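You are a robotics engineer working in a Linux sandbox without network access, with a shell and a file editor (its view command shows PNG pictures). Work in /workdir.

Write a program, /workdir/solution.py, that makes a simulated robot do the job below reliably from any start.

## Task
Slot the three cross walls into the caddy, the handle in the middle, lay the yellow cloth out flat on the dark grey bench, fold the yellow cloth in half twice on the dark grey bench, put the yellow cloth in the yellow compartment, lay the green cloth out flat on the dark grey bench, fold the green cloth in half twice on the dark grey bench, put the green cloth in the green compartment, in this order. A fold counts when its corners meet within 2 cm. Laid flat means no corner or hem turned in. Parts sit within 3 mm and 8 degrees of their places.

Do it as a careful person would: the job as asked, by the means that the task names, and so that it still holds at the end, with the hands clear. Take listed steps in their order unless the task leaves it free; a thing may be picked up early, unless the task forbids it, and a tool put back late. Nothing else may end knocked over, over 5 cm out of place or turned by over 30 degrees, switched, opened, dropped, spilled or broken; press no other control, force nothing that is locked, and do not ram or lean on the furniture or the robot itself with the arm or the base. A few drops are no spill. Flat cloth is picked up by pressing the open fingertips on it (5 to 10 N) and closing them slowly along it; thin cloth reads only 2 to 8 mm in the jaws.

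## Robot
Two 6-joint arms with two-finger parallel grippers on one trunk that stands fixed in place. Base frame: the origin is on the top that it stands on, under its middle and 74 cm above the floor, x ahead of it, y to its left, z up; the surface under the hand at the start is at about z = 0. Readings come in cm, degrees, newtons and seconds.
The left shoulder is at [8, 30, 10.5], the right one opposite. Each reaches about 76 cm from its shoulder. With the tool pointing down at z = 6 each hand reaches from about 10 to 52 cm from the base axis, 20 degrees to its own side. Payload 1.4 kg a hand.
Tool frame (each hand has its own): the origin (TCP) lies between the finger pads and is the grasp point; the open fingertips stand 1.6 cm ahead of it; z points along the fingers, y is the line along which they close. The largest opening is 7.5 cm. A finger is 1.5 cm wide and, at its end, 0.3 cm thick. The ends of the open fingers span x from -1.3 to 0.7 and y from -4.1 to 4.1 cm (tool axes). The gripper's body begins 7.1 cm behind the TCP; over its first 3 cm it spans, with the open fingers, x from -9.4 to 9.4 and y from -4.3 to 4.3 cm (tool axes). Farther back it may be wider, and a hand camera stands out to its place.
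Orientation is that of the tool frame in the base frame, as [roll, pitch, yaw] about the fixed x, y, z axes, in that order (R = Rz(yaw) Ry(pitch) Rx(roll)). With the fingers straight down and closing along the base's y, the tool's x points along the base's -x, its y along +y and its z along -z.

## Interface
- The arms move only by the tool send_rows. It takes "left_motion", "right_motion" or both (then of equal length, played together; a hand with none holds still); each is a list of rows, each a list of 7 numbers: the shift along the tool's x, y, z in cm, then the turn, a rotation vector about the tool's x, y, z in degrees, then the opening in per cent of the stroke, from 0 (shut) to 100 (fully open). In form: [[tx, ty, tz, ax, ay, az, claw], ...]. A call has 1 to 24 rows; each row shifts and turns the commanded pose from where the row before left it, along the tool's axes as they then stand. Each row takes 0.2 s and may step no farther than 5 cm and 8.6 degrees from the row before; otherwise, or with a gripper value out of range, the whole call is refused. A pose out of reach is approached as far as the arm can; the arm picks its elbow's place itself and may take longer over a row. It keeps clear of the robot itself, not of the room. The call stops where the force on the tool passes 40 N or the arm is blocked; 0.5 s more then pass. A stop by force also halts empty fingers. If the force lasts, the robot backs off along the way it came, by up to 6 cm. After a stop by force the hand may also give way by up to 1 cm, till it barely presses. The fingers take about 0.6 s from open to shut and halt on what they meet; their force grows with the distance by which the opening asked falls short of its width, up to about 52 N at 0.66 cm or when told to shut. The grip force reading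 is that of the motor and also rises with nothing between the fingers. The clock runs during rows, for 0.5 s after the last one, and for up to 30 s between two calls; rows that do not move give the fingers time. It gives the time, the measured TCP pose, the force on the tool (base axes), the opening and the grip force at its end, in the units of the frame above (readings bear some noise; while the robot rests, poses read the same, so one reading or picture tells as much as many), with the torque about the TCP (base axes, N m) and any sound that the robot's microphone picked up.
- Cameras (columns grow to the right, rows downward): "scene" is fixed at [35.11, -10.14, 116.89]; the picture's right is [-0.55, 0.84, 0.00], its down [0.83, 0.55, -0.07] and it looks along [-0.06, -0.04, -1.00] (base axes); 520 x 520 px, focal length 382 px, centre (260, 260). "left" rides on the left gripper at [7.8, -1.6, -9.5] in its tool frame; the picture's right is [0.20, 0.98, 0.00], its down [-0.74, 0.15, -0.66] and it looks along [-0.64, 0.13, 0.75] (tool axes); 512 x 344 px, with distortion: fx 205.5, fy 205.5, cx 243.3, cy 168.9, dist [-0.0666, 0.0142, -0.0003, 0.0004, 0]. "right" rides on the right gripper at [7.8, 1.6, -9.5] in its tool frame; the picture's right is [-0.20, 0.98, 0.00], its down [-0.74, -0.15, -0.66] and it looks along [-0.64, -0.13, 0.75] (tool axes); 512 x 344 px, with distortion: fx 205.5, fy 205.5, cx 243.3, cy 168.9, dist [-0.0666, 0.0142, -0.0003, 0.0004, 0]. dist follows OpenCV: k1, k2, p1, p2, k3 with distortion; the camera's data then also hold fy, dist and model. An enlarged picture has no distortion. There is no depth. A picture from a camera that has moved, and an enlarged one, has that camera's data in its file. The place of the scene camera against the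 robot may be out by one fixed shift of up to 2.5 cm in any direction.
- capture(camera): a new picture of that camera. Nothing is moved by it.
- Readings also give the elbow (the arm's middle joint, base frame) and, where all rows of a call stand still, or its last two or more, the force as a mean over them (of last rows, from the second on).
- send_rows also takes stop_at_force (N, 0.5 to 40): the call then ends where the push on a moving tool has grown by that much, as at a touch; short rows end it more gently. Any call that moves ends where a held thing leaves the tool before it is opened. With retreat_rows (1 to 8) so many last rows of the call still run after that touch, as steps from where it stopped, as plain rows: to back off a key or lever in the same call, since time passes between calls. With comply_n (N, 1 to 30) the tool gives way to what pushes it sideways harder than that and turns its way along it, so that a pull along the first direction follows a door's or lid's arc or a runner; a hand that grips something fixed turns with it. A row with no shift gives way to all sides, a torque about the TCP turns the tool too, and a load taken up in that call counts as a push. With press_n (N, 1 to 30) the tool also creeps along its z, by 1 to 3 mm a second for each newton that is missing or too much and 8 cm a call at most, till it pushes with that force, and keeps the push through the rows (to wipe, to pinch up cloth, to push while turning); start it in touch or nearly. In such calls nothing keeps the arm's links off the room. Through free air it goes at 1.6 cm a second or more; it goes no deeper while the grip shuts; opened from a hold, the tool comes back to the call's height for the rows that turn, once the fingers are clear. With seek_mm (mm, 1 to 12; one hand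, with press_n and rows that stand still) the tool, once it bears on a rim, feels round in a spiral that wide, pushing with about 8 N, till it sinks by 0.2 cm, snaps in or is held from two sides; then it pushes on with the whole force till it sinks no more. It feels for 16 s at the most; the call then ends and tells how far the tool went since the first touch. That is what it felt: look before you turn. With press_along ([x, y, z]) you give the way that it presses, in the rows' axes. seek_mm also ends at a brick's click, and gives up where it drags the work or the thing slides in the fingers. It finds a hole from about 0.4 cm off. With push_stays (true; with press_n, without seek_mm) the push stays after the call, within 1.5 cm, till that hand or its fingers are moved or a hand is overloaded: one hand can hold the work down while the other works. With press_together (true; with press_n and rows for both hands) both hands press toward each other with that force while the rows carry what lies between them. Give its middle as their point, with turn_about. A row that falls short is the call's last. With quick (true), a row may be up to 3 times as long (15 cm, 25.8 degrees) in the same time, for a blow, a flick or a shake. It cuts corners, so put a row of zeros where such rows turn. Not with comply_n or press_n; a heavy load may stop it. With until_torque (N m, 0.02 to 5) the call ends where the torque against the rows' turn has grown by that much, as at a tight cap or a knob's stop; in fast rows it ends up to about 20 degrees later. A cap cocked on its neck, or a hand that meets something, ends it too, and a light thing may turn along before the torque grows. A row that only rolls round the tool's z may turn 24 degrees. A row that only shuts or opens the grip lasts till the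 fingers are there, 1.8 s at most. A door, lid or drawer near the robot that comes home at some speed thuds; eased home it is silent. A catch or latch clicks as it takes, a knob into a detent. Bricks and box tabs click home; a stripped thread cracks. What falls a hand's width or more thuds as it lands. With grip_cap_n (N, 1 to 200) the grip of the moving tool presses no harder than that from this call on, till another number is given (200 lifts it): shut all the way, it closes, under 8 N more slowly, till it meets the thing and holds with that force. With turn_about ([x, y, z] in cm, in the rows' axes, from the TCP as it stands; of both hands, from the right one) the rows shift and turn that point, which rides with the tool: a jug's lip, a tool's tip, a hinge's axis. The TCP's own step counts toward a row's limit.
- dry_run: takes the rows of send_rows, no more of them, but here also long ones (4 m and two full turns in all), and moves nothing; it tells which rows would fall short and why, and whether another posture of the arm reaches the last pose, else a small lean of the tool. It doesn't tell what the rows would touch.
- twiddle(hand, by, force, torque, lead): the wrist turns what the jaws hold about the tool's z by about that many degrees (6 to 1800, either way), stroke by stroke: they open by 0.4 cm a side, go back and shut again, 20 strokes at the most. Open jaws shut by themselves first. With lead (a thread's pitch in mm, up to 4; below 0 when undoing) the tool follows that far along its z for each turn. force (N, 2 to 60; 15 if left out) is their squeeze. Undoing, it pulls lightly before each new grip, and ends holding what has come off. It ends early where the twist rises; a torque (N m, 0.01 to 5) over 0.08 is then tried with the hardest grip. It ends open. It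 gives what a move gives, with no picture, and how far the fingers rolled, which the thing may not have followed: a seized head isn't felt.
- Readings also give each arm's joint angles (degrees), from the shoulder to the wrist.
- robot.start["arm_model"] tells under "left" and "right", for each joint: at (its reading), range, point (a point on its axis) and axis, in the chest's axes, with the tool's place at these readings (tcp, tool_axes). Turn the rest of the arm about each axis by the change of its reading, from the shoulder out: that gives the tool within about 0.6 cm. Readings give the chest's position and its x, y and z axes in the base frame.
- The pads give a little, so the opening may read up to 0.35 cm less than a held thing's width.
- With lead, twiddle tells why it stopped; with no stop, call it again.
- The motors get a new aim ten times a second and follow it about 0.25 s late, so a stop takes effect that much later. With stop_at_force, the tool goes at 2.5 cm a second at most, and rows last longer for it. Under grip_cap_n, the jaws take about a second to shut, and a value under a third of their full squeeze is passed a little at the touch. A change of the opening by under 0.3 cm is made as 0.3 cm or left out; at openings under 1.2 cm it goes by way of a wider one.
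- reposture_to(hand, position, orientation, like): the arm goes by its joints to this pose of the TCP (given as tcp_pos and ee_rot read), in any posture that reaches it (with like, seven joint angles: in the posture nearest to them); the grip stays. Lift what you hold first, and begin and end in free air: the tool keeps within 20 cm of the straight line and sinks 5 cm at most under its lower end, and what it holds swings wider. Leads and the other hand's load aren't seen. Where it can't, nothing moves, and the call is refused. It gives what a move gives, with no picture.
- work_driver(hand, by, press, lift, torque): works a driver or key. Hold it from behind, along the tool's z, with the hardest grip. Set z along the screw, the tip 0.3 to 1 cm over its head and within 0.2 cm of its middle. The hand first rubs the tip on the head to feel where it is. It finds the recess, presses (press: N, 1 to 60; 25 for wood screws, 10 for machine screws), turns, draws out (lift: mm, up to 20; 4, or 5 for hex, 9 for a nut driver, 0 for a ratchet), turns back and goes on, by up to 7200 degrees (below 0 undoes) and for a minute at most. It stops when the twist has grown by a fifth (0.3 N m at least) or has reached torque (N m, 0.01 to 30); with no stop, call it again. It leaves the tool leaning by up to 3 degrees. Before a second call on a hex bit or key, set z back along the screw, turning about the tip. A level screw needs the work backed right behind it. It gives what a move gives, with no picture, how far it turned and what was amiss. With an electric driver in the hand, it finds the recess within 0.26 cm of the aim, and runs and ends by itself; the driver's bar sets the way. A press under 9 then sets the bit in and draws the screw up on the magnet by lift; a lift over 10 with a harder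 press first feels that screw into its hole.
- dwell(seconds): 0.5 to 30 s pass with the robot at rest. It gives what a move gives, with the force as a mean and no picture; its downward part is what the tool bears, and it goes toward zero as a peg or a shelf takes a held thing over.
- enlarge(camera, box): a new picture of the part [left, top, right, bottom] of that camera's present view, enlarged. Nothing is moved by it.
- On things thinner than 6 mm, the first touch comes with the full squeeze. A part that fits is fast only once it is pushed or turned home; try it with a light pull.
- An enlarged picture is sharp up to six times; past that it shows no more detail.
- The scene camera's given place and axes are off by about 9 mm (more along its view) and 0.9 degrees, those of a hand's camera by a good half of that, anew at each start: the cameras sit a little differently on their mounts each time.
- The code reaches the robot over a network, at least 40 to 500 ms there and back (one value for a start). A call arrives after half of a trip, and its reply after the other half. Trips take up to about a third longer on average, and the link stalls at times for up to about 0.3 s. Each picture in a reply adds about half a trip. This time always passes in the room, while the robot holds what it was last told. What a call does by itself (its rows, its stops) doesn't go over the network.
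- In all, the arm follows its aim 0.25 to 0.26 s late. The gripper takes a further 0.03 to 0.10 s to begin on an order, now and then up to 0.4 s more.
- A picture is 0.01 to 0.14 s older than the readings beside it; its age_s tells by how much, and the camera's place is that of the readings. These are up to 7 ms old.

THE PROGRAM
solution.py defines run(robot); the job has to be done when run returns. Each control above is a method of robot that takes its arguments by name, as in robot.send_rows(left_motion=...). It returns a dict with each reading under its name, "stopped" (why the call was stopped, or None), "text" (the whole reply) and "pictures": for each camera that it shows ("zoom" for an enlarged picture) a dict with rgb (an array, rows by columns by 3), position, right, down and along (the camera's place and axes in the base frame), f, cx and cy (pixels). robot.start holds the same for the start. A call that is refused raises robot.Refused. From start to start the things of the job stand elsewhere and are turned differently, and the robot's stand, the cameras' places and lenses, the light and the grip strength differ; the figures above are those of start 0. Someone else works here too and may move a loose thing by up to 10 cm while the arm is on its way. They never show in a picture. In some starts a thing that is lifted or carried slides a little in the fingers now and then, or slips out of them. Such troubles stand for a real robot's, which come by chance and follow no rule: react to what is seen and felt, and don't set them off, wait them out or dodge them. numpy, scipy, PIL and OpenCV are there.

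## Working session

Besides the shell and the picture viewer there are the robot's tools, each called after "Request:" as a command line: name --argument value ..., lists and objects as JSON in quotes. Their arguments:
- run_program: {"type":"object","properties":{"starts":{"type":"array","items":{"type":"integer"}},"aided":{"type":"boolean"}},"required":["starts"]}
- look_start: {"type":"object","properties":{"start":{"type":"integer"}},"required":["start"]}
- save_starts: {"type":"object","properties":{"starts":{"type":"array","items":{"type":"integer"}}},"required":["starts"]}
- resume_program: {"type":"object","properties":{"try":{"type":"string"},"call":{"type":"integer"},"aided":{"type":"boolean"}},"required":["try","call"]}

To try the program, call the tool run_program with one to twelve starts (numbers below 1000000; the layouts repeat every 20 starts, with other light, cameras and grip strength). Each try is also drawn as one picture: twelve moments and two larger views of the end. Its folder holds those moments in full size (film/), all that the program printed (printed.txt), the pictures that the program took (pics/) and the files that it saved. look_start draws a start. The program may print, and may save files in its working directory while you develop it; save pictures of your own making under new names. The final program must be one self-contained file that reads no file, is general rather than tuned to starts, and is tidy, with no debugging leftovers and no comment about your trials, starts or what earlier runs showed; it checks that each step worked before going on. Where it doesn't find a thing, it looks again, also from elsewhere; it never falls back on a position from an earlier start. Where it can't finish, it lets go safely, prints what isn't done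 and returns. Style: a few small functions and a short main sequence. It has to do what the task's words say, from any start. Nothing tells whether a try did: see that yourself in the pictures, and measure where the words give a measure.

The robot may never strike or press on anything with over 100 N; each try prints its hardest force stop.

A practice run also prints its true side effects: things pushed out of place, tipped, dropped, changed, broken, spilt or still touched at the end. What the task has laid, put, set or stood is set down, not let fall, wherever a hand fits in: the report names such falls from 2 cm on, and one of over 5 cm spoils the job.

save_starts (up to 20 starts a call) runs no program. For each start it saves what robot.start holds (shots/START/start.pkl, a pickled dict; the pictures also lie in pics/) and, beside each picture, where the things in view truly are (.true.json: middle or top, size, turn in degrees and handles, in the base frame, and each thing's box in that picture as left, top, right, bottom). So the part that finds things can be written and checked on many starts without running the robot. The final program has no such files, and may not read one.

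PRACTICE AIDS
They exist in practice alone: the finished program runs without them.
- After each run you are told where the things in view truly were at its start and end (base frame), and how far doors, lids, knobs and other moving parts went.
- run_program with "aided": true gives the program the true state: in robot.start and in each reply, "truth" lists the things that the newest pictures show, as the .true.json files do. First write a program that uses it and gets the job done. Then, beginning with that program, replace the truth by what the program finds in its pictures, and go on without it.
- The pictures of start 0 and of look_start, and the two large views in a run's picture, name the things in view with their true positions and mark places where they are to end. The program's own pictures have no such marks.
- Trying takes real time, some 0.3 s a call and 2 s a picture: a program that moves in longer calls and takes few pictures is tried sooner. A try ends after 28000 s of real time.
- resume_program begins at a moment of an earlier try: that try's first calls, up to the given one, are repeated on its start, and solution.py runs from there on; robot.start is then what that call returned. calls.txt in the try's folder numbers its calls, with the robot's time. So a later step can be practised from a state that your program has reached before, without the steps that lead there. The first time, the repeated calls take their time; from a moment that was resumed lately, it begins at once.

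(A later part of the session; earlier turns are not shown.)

Request:
run_program --starts '[80,81,82,83,84,85,86,87,88,89,90,91]' --aided true

```text
start 80: the program ran to its end; ended at 535 s after 321 calls; force stops 0; side effects: none; picture: runs/072_start80/film.png
truly, at the start (base frame, cm): end wall middle [27.3, -18.4, 2.3], turned 165.0 degrees; handle wall middle [28.1, -15.3, 3.6], turned 165.0 degrees; end wall middle [28.9, -12.2, 2.3], turned 165.0 degrees; yellow cloth middle [43.2, -65.6, 0.0], its own corners [[59.5, -76.8, -2.7], [54.6, -49.3, 0.1], [26.7, -54.8, 0.1], [32.8, -82.3, 0.3]], 100% lying open; dark grey bench top [18.5, -29.0, 0.0], turned 90.0 degrees; yellow compartment top [40.4, 5.5, 0.5], turned 90.0 degrees; green cloth middle [15.8, -65.2, 0.1], its own corners [[25.3, -83.5, 0.1], [33.9, -56.8, 0.1], [7.1, -47.6, 0.1], [-1.6, -74.4, 0.1]], 100% lying open; green compartment top [21.6, 5.5, 0.5], turned 90.0 degrees; wall rest middle [28.1, -15.3, 0.8], turned 75.0 degrees; cloth caddy middle [31.0, 5.5, 2.0], turned 90.0 degrees
truly, at the end (base frame, cm): end wall middle [49.3, 5.7, 2.3], turned -90.0 degrees; handle wall middle [30.5, 5.7, 3.6], turned -90.0 degrees; end wall middle [11.7, 5.5, 2.3], turned -90.0 degrees; yellow cloth middle [41.5, -0.2, 2.4], its own corners [[34.7, 2.3, 0.6], [35.8, 9.6, 1.0], [36.3, 8.4, 1.5], [38.7, -4.1, 0.8]], 32% lying open; dark grey bench top [18.5, -29.0, 0.0], turned 90.0 degrees; yellow compartment top [39.9, 5.7, 0.5], turned 90.0 degrees; green cloth middle [15.8, -65.1, 0.0], its own corners [[25.3, -83.5, 0.1], [33.8, -56.6, 0.1], [7.1, -47.6, 0.1], [-1.6, -74.4, 0.1]], 100% lying open; green compartment top [21.1, 5.7, 0.5], turned 90.0 degrees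; cloth caddy middle [30.5, 5.7, 2.0], turned 90.0 degrees

start 81: the program ran to its end; ended at 1178 s after 609 calls; force stops 0; side effects: none; picture: runs/072_start81/film.png
truly, at the start (base frame, cm): end wall middle [19.2, -18.5, 2.3], turned 155.0 degrees; handle wall middle [20.5, -15.6, 3.6], turned 155.0 degrees; end wall middle [21.9, -12.7, 2.3], turned 155.0 degrees; yellow cloth middle [38.9, -61.6, 0.0], its own corners [[54.2, -75.4, 0.1], [52.8, -47.3, 0.1], [24.5, -48.3, 0.1], [25.8, -76.4, 0.1]], 100% lying open; dark grey bench top [18.5, -29.0, 0.0], turned 90.0 degrees; yellow compartment top [40.4, 5.5, 0.5], turned 90.0 degrees; green cloth middle [13.1, -65.6, 0.1], its own corners [[29.8, -77.7, 0.1], [25.4, -49.9, 0.2], [-2.7, -53.9, 0.1], [1.7, -81.7, 0.1]], 100% lying open; green compartment top [21.6, 5.5, 0.5], turned 90.0 degrees; wall rest middle [20.5, -15.6, 0.8], turned 65.0 degrees; cloth caddy middle [31.0, 5.5, 2.0], turned 90.0 degrees
truly, at the end (base frame, cm): end wall middle [56.9, -33.7, 2.3], turned -79.0 degrees; handle wall middle [38.4, -37.2, 3.6], turned -79.0 degrees; end wall middle [19.9, -40.6, 2.3], turned -79.0 degrees; yellow cloth middle [47.2, -42.2, 2.2], its own corners [[56.0, -40.0, 1.3], [51.8, -38.5, 0.6], [49.3, -36.8, 2.1], [55.6, -41.8, 1.9]], 15% lying open; dark grey bench top [18.5, -29.0, 0.0], turned 90.0 degrees; yellow compartment top [47.6, -35.4, 0.5], turned 101.0 degrees; green cloth middle [13.3, -66.0, 0.0], its own corners [[29.6, -78.6, 0.1], [25.8, -50.9, 0.1], [-2.0, -53.8, 0.1], [1.5, -81.7, 0.1]], 100% lying open; green compartment top [29.2, -38.9, 0.5], turned 101.0 degrees; cloth caddy middle [38.4, -37.1, 2.0], turned 101.0 degrees; wall rest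 middle [-9.6, -40.2, 0.8], turned -121.0 degrees; wipes carton middle [-8.0, 24.0, 5.5], turned 86.0 degrees

start 82: the program ran to its end; ended at 787 s after 472 calls; force stops 0; side effects: none; picture: runs/072_start82/film.png
truly, at the start (base frame, cm): end wall middle [29.9, -26.4, 2.3], turned 157.0 degrees; handle wall middle [31.1, -23.4, 3.6], turned 157.0 degrees; end wall middle [32.3, -20.5, 2.3], turned 157.0 degrees; yellow cloth middle [36.7, -59.3, 0.1], its own corners [[49.9, -75.1, 0.1], [52.5, -47.1, 0.1], [24.3, -44.0, 0.1], [21.7, -72.0, 0.3]], 100% lying open; dark grey bench top [13.5, -29.0, 0.0], turned 90.0 degrees; yellow compartment top [35.4, 5.5, 0.5], turned 90.0 degrees; green cloth middle [6.9, -61.0, 0.0], its own corners [[19.7, -77.2, 0.1], [23.0, -49.2, 0.1], [-5.1, -45.4, 0.1], [-8.4, -73.4, 0.1]], 100% lying open; green compartment top [16.6, 5.5, 0.5], turned 90.0 degrees; wall rest middle [31.1, -23.4, 0.8], turned 67.0 degrees; cloth caddy middle [26.0, 5.5, 2.0], turned 90.0 degrees
truly, at the end (base frame, cm): end wall middle [44.6, 5.6, 2.3], turned -90.0 degrees; handle wall middle [25.8, 5.4, 3.6], turned -90.0 degrees; end wall middle [7.0, 5.5, 2.3], turned -90.0 degrees; yellow cloth middle [34.8, 6.3, 0.9], its own corners [[41.4, -1.4, 0.7], [41.2, -1.0, 1.3], [41.7, 1.3, 2.0], [40.1, -0.7, 0.6]], 28% lying open; dark grey bench top [13.5, -29.0, 0.0], turned 90.0 degrees; yellow compartment top [35.2, 5.5, 0.5], turned 90.0 degrees; green cloth middle [16.3, 4.5, 1.2], its own corners [[10.5, 12.2, 0.6], [11.8, 12.8, 0.6], [10.5, 11.4, 3.1], [10.8, 8.6, 0.6]], 26% lying open; green compartment top [16.4, 5.5, 0.5], turned 90.0 degrees; cloth caddy middle [25.8, 5.5, 2.0], turned 90.0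 degrees; wall rest middle [-9.7, -40.4, 0.8], turned -91.0 degrees; wipes carton middle [-13.0, 24.0, 5.5], turned 86.0 degrees

start 83: the program ran to its end; ended at 207 s after 127 calls; force stops 0; side effects: caddy end0 is still touched; picture: runs/072_start83/film.png
truly, at the start (base frame, cm): end wall middle [26.5, -19.2, 2.3], turned 162.0 degrees; handle wall middle [27.4, -16.2, 3.6], turned 162.0 degrees; end wall middle [28.4, -13.1, 2.3], turned 162.0 degrees; yellow cloth middle [43.9, -64.1, 0.0], its own corners [[55.8, -81.0, 0.1], [58.3, -53.3, -3.7], [32.8, -47.8, 0.1], [27.9, -75.6, 0.1]], 100% lying open; dark grey bench top [18.5, -29.0, 0.0], turned 90.0 degrees; yellow compartment top [40.4, 5.5, 0.5], turned 90.0 degrees; green cloth middle [14.5, -67.4, 0.0], its own corners [[28.9, -82.1, 0.1], [29.3, -54.0, 0.1], [0.9, -53.2, 0.1], [0.6, -81.3, 0.1]], 100% lying open; green compartment top [21.6, 5.5, 0.5], turned 90.0 degrees; wall rest middle [27.4, -16.2, 0.8], turned 72.0 degrees; cloth caddy middle [31.0, 5.5, 2.0], turned 90.0 degrees
truly, at the end (base frame, cm): end wall middle [49.6, 6.5, 9.6], turned -91.0 degrees; handle wall middle [31.2, 5.7, 3.6], turned -90.0 degrees; end wall middle [28.5, -13.0, 2.3], turned 162.0 degrees; yellow cloth middle [43.9, -64.1, 0.0], its own corners [[55.8, -81.0, 0.1], [58.3, -53.3, -3.7], [32.8, -47.8, 0.1], [27.9, -75.6, 0.1]], 100% lying open; dark grey bench top [18.5, -29.0, 0.0], turned 90.0 degrees; yellow compartment top [40.6, 5.6, 0.5], turned 90.0 degrees; green cloth middle [14.5, -67.4, 0.0], its own corners [[28.9, -82.1, 0.1], [29.3, -54.0, 0.1], [0.9, -53.2, 0.1], [0.6, -81.3, 0.1]], 100% lying open; green compartment top [21.8, 5.6, 0.5], turned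 90.0 degrees; cloth caddy middle [31.2, 5.6, 2.0], turned 90.0 degrees; wall rest middle [27.5, -16.0, 0.8], turned 72.0 degrees; wipes carton middle [-8.0, 24.0, 5.5], turned 86.0 degrees

start 84: the program ran to its end; ended at 1280 s after 663 calls; force stops 0; side effects: none; picture: runs/072_start84/film.png
truly, at the start (base frame, cm): end wall middle [25.0, -26.5, 2.3], turned -143.0 degrees; handle wall middle [23.1, -24.0, 3.6], turned -143.0 degrees; end wall middle [21.2, -21.4, 2.3], turned -143.0 degrees; yellow cloth middle [36.0, -59.9, 0.1], its own corners [[51.4, -73.6, 0.1], [49.8, -45.5, 0.1], [21.4, -46.7, 0.1], [23.1, -74.8, 0.3]], 100% lying open; dark grey bench top [13.5, -29.0, 0.0], turned 90.0 degrees; yellow compartment top [35.4, 5.5, 0.5], turned 90.0 degrees; green cloth middle [8.8, -65.7, 0.1], its own corners [[23.9, -79.7, 0.1], [22.9, -51.7, 0.2], [-5.5, -52.2, 0.1], [-4.4, -80.3, 0.1]], 100% lying open; green compartment top [16.6, 5.5, 0.5], turned 90.0 degrees; wall rest middle [23.1, -24.0, 0.8], turned 127.0 degrees; cloth caddy middle [26.0, 5.5, 2.0], turned 90.0 degrees
truly, at the end (base frame, cm): end wall middle [44.8, 5.5, 2.3], turned -90.0 degrees; handle wall middle [26.1, 5.5, 3.6], turned -90.0 degrees; end wall middle [7.3, 5.6, 2.3], turned -90.0 degrees; yellow cloth middle [35.0, 5.8, 1.2], its own corners [[42.8, 10.3, 0.6], [42.3, 11.8, 0.6], [40.6, 12.3, 0.7], [39.9, 10.4, 0.6]], 27% lying open; dark grey bench top [13.5, -29.0, 0.0], turned 90.0 degrees; yellow compartment top [35.5, 5.5, 0.5], turned 90.0 degrees; green cloth middle [16.6, 7.0, 1.0], its own corners [[23.8, 13.0, 0.7], [23.7, 13.8, 0.6], [22.2, 13.6, 0.7], [22.5, 12.2, 0.6]], 27% lying open; green compartment top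 [16.7, 5.6, 0.5], turned 90.0 degrees; cloth caddy middle [26.1, 5.5, 2.0], turned 90.0 degrees; wall rest middle [-10.9, -40.9, 0.8], turned -90.0 degrees; wipes carton middle [-13.0, 24.0, 5.5], turned 86.0 degrees

start 85: the program ran to its end; ended at 1142 s after 643 calls; force stops 0; side effects: none; picture: runs/072_start85/film.png
truly, at the start (base frame, cm): end wall middle [32.7, -21.4, 2.3], turned -143.0 degrees; handle wall middle [30.7, -18.9, 3.6], turned -143.0 degrees; end wall middle [28.8, -16.3, 2.3], turned -143.0 degrees; yellow cloth middle [34.2, -58.8, 0.0], its own corners [[49.8, -72.3, 0.1], [47.8, -44.3, 0.1], [19.5, -45.8, 0.1], [21.5, -73.8, 0.1]], 100% lying open; yellow compartment top [35.4, 5.5, 0.5], turned 90.0 degrees; green cloth middle [7.6, -63.2, 0.1], its own corners [[24.2, -75.3, 0.1], [19.9, -47.5, 0.2], [-8.2, -51.5, 0.1], [-3.8, -79.3, 0.1]], 100% lying open; green compartment top [16.6, 5.5, 0.5], turned 90.0 degrees; wall rest middle [30.7, -18.9, 0.8], turned 127.0 degrees; cloth caddy middle [26.0, 5.5, 2.0], turned 90.0 degrees
truly, at the end (base frame, cm): end wall middle [44.7, 5.5, 2.3], turned -90.0 degrees; handle wall middle [25.9, 5.5, 3.6], turned -90.0 degrees; end wall middle [7.1, 5.5, 2.3], turned -90.0 degrees; yellow cloth middle [36.6, 7.0, 1.2], its own corners [[41.1, 13.0, 1.3], [42.1, 14.5, 0.6], [41.5, 13.7, 2.4], [40.4, 11.1, 0.6]], 27% lying open; dark grey bench top [13.5, -29.0, 0.0], turned 90.0 degrees; yellow compartment top [35.3, 5.5, 0.5], turned 90.0 degrees; green cloth middle [17.8, 4.2, 1.2], its own corners [[11.1, 9.9, 0.6], [14.4, 13.1, 0.6], [11.9, 10.4, 0.6], [13.4, 10.7, 0.6]], 25% lying open; green compartment top [16.5, 5.5, 0.5], turned 90.0 degrees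; cloth caddy middle [25.9, 5.5, 2.0], turned 90.0 degrees; wall rest middle [-10.2, -40.7, 0.8], turned -90.0 degrees; wipes carton middle [-13.0, 24.0, 5.5], turned 86.0 degrees

start 86: the program ran to its end; ended at 1183 s after 672 calls; force stops 0; side effects: none; picture: runs/072_start86/film.png
truly, at the start (base frame, cm): end wall middle [26.0, -22.8, 2.3], turned 165.0 degrees; handle wall middle [26.8, -19.7, 3.6], turned 165.0 degrees; end wall middle [27.6, -16.6, 2.3], turned 165.0 degrees; yellow cloth middle [35.5, -66.4, 0.0], its own corners [[47.2, -83.4, 0.1], [52.4, -55.7, 0.1], [24.5, -50.1, 0.1], [19.4, -77.7, 0.1]], 100% lying open; dark grey bench top [13.5, -29.0, 0.0], turned 90.0 degrees; yellow compartment top [35.4, 5.5, 0.5], turned 90.0 degrees; green cloth middle [9.3, -65.5, 0.1], its own corners [[21.0, -82.5, 0.1], [26.2, -54.8, 0.1], [-1.6, -49.2, 0.1], [-6.8, -76.8, 0.1]], 100% lying open; green compartment top [16.6, 5.5, 0.5], turned 90.0 degrees; wall rest middle [26.8, -19.7, 0.8], turned 75.0 degrees; cloth caddy middle [26.0, 5.5, 2.0], turned 90.0 degrees
truly, at the end (base frame, cm): end wall middle [44.7, 5.2, 2.3], turned -90.0 degrees; handle wall middle [25.9, 5.4, 3.6], turned -90.0 degrees; end wall middle [7.1, 5.4, 2.3], turned -90.0 degrees; yellow cloth middle [35.4, 5.8, 1.2], its own corners [[43.2, 9.3, 0.6], [40.7, 10.5, 4.1], [39.4, 10.3, 0.6], [42.8, 10.2, 0.6]], 25% lying open; dark grey bench top [13.5, -29.0, 0.0], turned 90.0 degrees; yellow compartment top [35.3, 5.3, 0.5], turned 90.0 degrees; green cloth middle [16.9, 5.1, 1.1], its own corners [[11.7, 13.1, 0.6], [11.1, 12.7, 1.1], [11.4, 11.8, 1.9], [10.8, 11.1, 0.6]], 25% lying open; green compartment top [16.5, 5.4,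 0.5], turned 90.0 degrees; cloth caddy middle [25.9, 5.4, 2.0], turned 90.0 degrees; wall rest middle [-9.4, -40.2, 0.8], turned -121.0 degrees

start 87: the program ran to its end; ended at 777 s after 482 calls; force stops 0; side effects: caddy is still touched; caddy end1 is still touched; picture: runs/072_start87/film.png
truly, at the start (base frame, cm): end wall middle [27.3, -17.7, 2.3], turned -145.0 degrees; handle wall middle [25.5, -15.1, 3.6], turned -145.0 degrees; end wall middle [23.7, -12.5, 2.3], turned -145.0 degrees; yellow cloth middle [35.9, -66.9, 0.1], its own corners [[48.9, -82.9, 0.1], [51.8, -54.9, 0.1], [23.7, -51.5, 0.1], [20.8, -79.5, 0.3]], 100% lying open; dark grey bench top [13.5, -29.0, 0.0], turned 90.0 degrees; yellow compartment top [35.4, 5.5, 0.5], turned 90.0 degrees; green cloth middle [10.4, -60.7, 0.1], its own corners [[24.0, -76.2, 0.1], [25.9, -48.1, 0.1], [-2.4, -45.8, 0.1], [-4.2, -73.8, 0.1]], 100% lying open; green compartment top [16.6, 5.5, 0.5], turned 90.0 degrees; wall rest middle [25.5, -15.1, 0.8], turned 125.0 degrees; cloth caddy middle [26.0, 5.5, 2.0], turned 90.0 degrees
truly, at the end (base frame, cm): end wall middle [47.1, 15.0, 2.2], turned -83.0 degrees; handle wall middle [28.5, 12.5, 3.6], turned -83.0 degrees; end wall middle [9.8, 10.1, 2.4], turned -83.0 degrees; yellow cloth middle [40.2, -4.7, 1.1], its own corners [[32.4, -10.6, 0.2], [36.9, 2.0, 0.1], [32.8, 6.8, 3.9], [33.4, -11.5, 0.1]], 38% lying open; dark grey bench top [13.5, -29.0, 0.0], turned 90.0 degrees; yellow compartment top [37.8, 13.7, 0.5], turned 97.0 degrees; green cloth middle [10.4, -60.6, 0.0], its own corners [[24.2, -76.0, 0.1], [25.7, -47.9, 0.1], [-2.4, -45.8, 0.1], [-4.2, -73.9, 0.1]], 100% lying open; green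 compartment top [19.2, 11.3, 0.5], turned 97.0 degrees; cloth caddy middle [28.5, 12.5, 2.0], turned 97.0 degrees; wall rest middle [-10.1, -40.6, 0.8], turned -91.0 degrees

start 88: the program ran to its end; ended at 1135 s after 659 calls; force stops 0; side effects: none; picture: runs/072_start88/film.png
truly, at the start (base frame, cm): end wall middle [22.8, -17.9, 2.3], turned -157.0 degrees; handle wall middle [21.5, -15.0, 3.6], turned -157.0 degrees; end wall middle [20.3, -12.0, 2.3], turned -157.0 degrees; yellow cloth middle [38.1, -58.9, 0.0], its own corners [[50.6, -75.3, 0.1], [53.5, -47.5, -2.2], [26.4, -43.1, 0.1], [22.6, -71.0, 0.1]], 100% lying open; dark grey bench top [13.5, -29.0, 0.0], turned 90.0 degrees; yellow compartment top [35.4, 5.5, 0.5], turned 90.0 degrees; green cloth middle [11.3, -68.4, 0.1], its own corners [[24.4, -84.3, 0.1], [27.2, -56.3, 0.1], [-1.0, -53.1, 0.1], [-3.7, -81.1, 0.1]], 100% lying open; green compartment top [16.6, 5.5, 0.5], turned 90.0 degrees; wall rest middle [21.5, -15.0, 0.8], turned 113.0 degrees; cloth caddy middle [26.0, 5.5, 2.0], turned 90.0 degrees
truly, at the end (base frame, cm): end wall middle [7.5, 5.7, 2.3], turned -90.0 degrees; handle wall middle [26.3, 5.6, 3.6], turned -90.0 degrees; end wall middle [45.0, 5.6, 2.3], turned -90.0 degrees; yellow cloth middle [35.4, 6.7, 1.2], its own corners [[42.7, 11.3, 1.2], [42.5, 10.9, 0.6], [41.0, 13.0, 0.6], [41.7, 10.7, 0.6]], 26% lying open; dark grey bench top [13.5, -29.0, 0.0], turned 90.0 degrees; yellow compartment top [35.6, 5.7, 0.5], turned 90.0 degrees; green cloth middle [16.9, 6.3, 1.2], its own corners [[12.0, 13.2, 0.6], [11.1, 13.3, 0.6], [9.9, 11.2, 3.1], [11.6, 11.6, 0.6]], 26% lying open; green compartment top [16.8, 5.8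, 0.5], turned 90.0 degrees; cloth caddy middle [26.2, 5.7, 2.0], turned 90.0 degrees; wall rest middle [-9.3, -40.9, 0.8], turned -90.0 degrees

start 89: the program ran to its end; ended at 1029 s after 546 calls; force stops 0; side effects: none; picture: runs/072_start89/film.png
truly, at the start (base frame, cm): end wall middle [23.6, -17.8, 2.3], turned -176.0 degrees; handle wall middle [23.4, -14.6, 3.6], turned -176.0 degrees; end wall middle [23.2, -11.4, 2.3], turned -176.0 degrees; yellow cloth middle [38.0, -60.6, 0.0], its own corners [[48.3, -78.5, 0.1], [53.4, -51.4, -3.7], [28.5, -43.4, 0.1], [21.0, -70.5, 0.1]], 100% lying open; dark grey bench top [13.5, -29.0, 0.0], turned 90.0 degrees; yellow compartment top [35.4, 5.5, 0.5], turned 90.0 degrees; green cloth middle [13.1, -61.0, 0.1], its own corners [[27.7, -75.6, 0.1], [27.8, -47.5, 0.2], [-0.6, -46.9, 0.1], [-0.7, -75.0, 0.1]], 100% lying open; green compartment top [16.6, 5.5, 0.5], turned 90.0 degrees; wall rest middle [23.4, -14.6, 0.8], turned 94.0 degrees; cloth caddy middle [26.0, 5.5, 2.0], turned 90.0 degrees
truly, at the end (base frame, cm): end wall middle [44.7, 5.8, 2.3], turned -90.0 degrees; handle wall middle [25.9, 5.7, 3.6], turned -90.0 degrees; end wall middle [7.1, 5.4, 2.3], turned -90.0 degrees; yellow cloth middle [35.4, 5.4, 1.1], its own corners [[29.4, 12.5, 0.6], [28.6, 12.1, 1.0], [28.5, 10.7, 2.4], [29.9, 11.3, 0.6]], 26% lying open; dark grey bench top [13.5, -29.0, 0.0], turned 90.0 degrees; yellow compartment top [35.3, 5.7, 0.5], turned 90.0 degrees; green cloth middle [15.9, 6.0, 1.0], its own corners [[22.8, 11.2, 1.2], [23.2, 12.6, 0.9], [22.3, 12.0, 1.6], [22.2, 11.0, 0.6]], 28% lying open; green compartment top [16.5, 5.6, 0.5], turned 90.0 degrees; cloth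 caddy middle [25.9, 5.6, 2.0], turned 90.0 degrees; wall rest middle [-10.3, -40.6, 0.8], turned -90.0 degrees

start 90: the program ran to its end; ended at 1003 s after 580 calls; force stops 0; side effects: none; picture: runs/072_start90/film.png
truly, at the start (base frame, cm): end wall middle [29.4, -23.1, 2.3], turned 174.0 degrees; handle wall middle [29.7, -19.9, 3.6], turned 174.0 degrees; end wall middle [30.1, -16.8, 2.3], turned 174.0 degrees; yellow cloth middle [39.0, -66.0, 0.0], its own corners [[52.2, -81.9, 0.1], [53.2, -54.0, -3.0], [26.7, -50.7, 0.1], [24.0, -78.7, 0.3]], 100% lying open; dark grey bench top [13.5, -29.0, 0.0], turned 90.0 degrees; yellow compartment top [35.4, 5.5, 0.5], turned 90.0 degrees; green cloth middle [12.1, -60.5, 0.1], its own corners [[24.0, -77.3, 0.2], [28.8, -49.6, 0.1], [1.0, -44.3, 0.1], [-3.8, -72.0, 0.1]], 100% lying open; green compartment top [16.6, 5.5, 0.5], turned 90.0 degrees; wall rest middle [29.7, -19.9, 0.8], turned 84.0 degrees; cloth caddy middle [26.0, 5.5, 2.0], turned 90.0 degrees
truly, at the end (base frame, cm): end wall middle [44.6, 5.4, 2.3], turned -90.0 degrees; handle wall middle [25.8, 5.5, 3.6], turned -90.0 degrees; end wall middle [7.0, 5.5, 2.3], turned -90.0 degrees; yellow cloth middle [35.2, 7.8, 1.4], its own corners [[33.5, 14.6, 0.6], [31.5, 14.6, 0.6], [29.4, 13.7, 0.8], [32.0, 14.2, 0.6]], 24% lying open; dark grey bench top [13.5, -29.0, 0.0], turned 90.0 degrees; yellow compartment top [35.2, 5.5, 0.5], turned 90.0 degrees; green cloth middle [17.1, 6.2, 1.2], its own corners [[23.5, -0.5, 0.7], [23.5, -1.8, 0.9], [23.5, 0.6, 1.4], [23.1, 0.9, 0.6]], 26% lying open; green compartment top [16.4, 5.5, 0.5], turned 90.0 degrees; cloth caddy middle [25.8, 5.5, 2.0], turned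 90.0 degrees; wall rest middle [-9.9, -40.4, 0.8], turned -90.0 degrees; wipes carton middle [-13.0, 24.0, 5.5], turned 86.0 degrees

start 91: the program ran to its end; ended at 1126 s after 614 calls; force stops 0; side effects: none; picture: runs/072_start91/film.png
truly, at the start (base frame, cm): end wall middle [31.4, -20.7, 2.3], turned 176.0 degrees; handle wall middle [31.6, -17.5, 3.6], turned 176.0 degrees; end wall middle [31.8, -14.3, 2.3], turned 176.0 degrees; yellow cloth middle [44.3, -66.8, 0.0], its own corners [[59.3, -79.3, -3.2], [57.0, -51.4, 0.1], [28.8, -54.8, 0.1], [32.7, -82.7, 0.1]], 100% lying open; dark grey bench top [18.5, -29.0, 0.0], turned 90.0 degrees; yellow compartment top [40.4, 5.5, 0.5], turned 90.0 degrees; green cloth middle [16.2, -71.2, 0.1], its own corners [[34.1, -81.5, 0.3], [26.8, -54.3, 0.1], [-0.8, -61.3, 0.1], [6.6, -88.4, 0.1]], 100% lying open; green compartment top [21.6, 5.5, 0.5], turned 90.0 degrees; wall rest middle [31.6, -17.5, 0.8], turned 86.0 degrees; cloth caddy middle [31.0, 5.5, 2.0], turned 90.0 degrees
truly, at the end (base frame, cm): end wall middle [49.7, 5.5, 2.3], turned -90.0 degrees; handle wall middle [30.9, 5.6, 3.6], turned -90.0 degrees; end wall middle [12.1, 5.5, 2.3], turned -90.0 degrees; yellow cloth middle [40.6, 5.7, 0.9], its own corners [[47.9, -1.1, 0.7], [47.8, -1.0, 0.8], [47.6, 1.3, 1.3], [46.7, -0.8, 0.6]], 28% lying open; dark grey bench top [18.5, -29.0, 0.0], turned 90.0 degrees; yellow compartment top [40.3, 5.5, 0.5], turned 90.0 degrees; green cloth middle [22.2, 7.1, 1.1], its own corners [[16.4, 13.8, 0.7], [15.2, 13.8, 0.6], [15.7, 13.3, 0.8], [16.3, 12.8, 0.6]], 26% lying open; green compartment top [21.5, 5.5, 0.5], turned 90.0 degrees; cloth caddy middle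 [30.9, 5.5, 2.0], turned 90.0 degrees; wall rest middle [-10.5, -40.6, 0.8], turned -91.0 degrees; wipes carton middle [-8.0, 24.0, 5.5], turned 86.0 degrees
```

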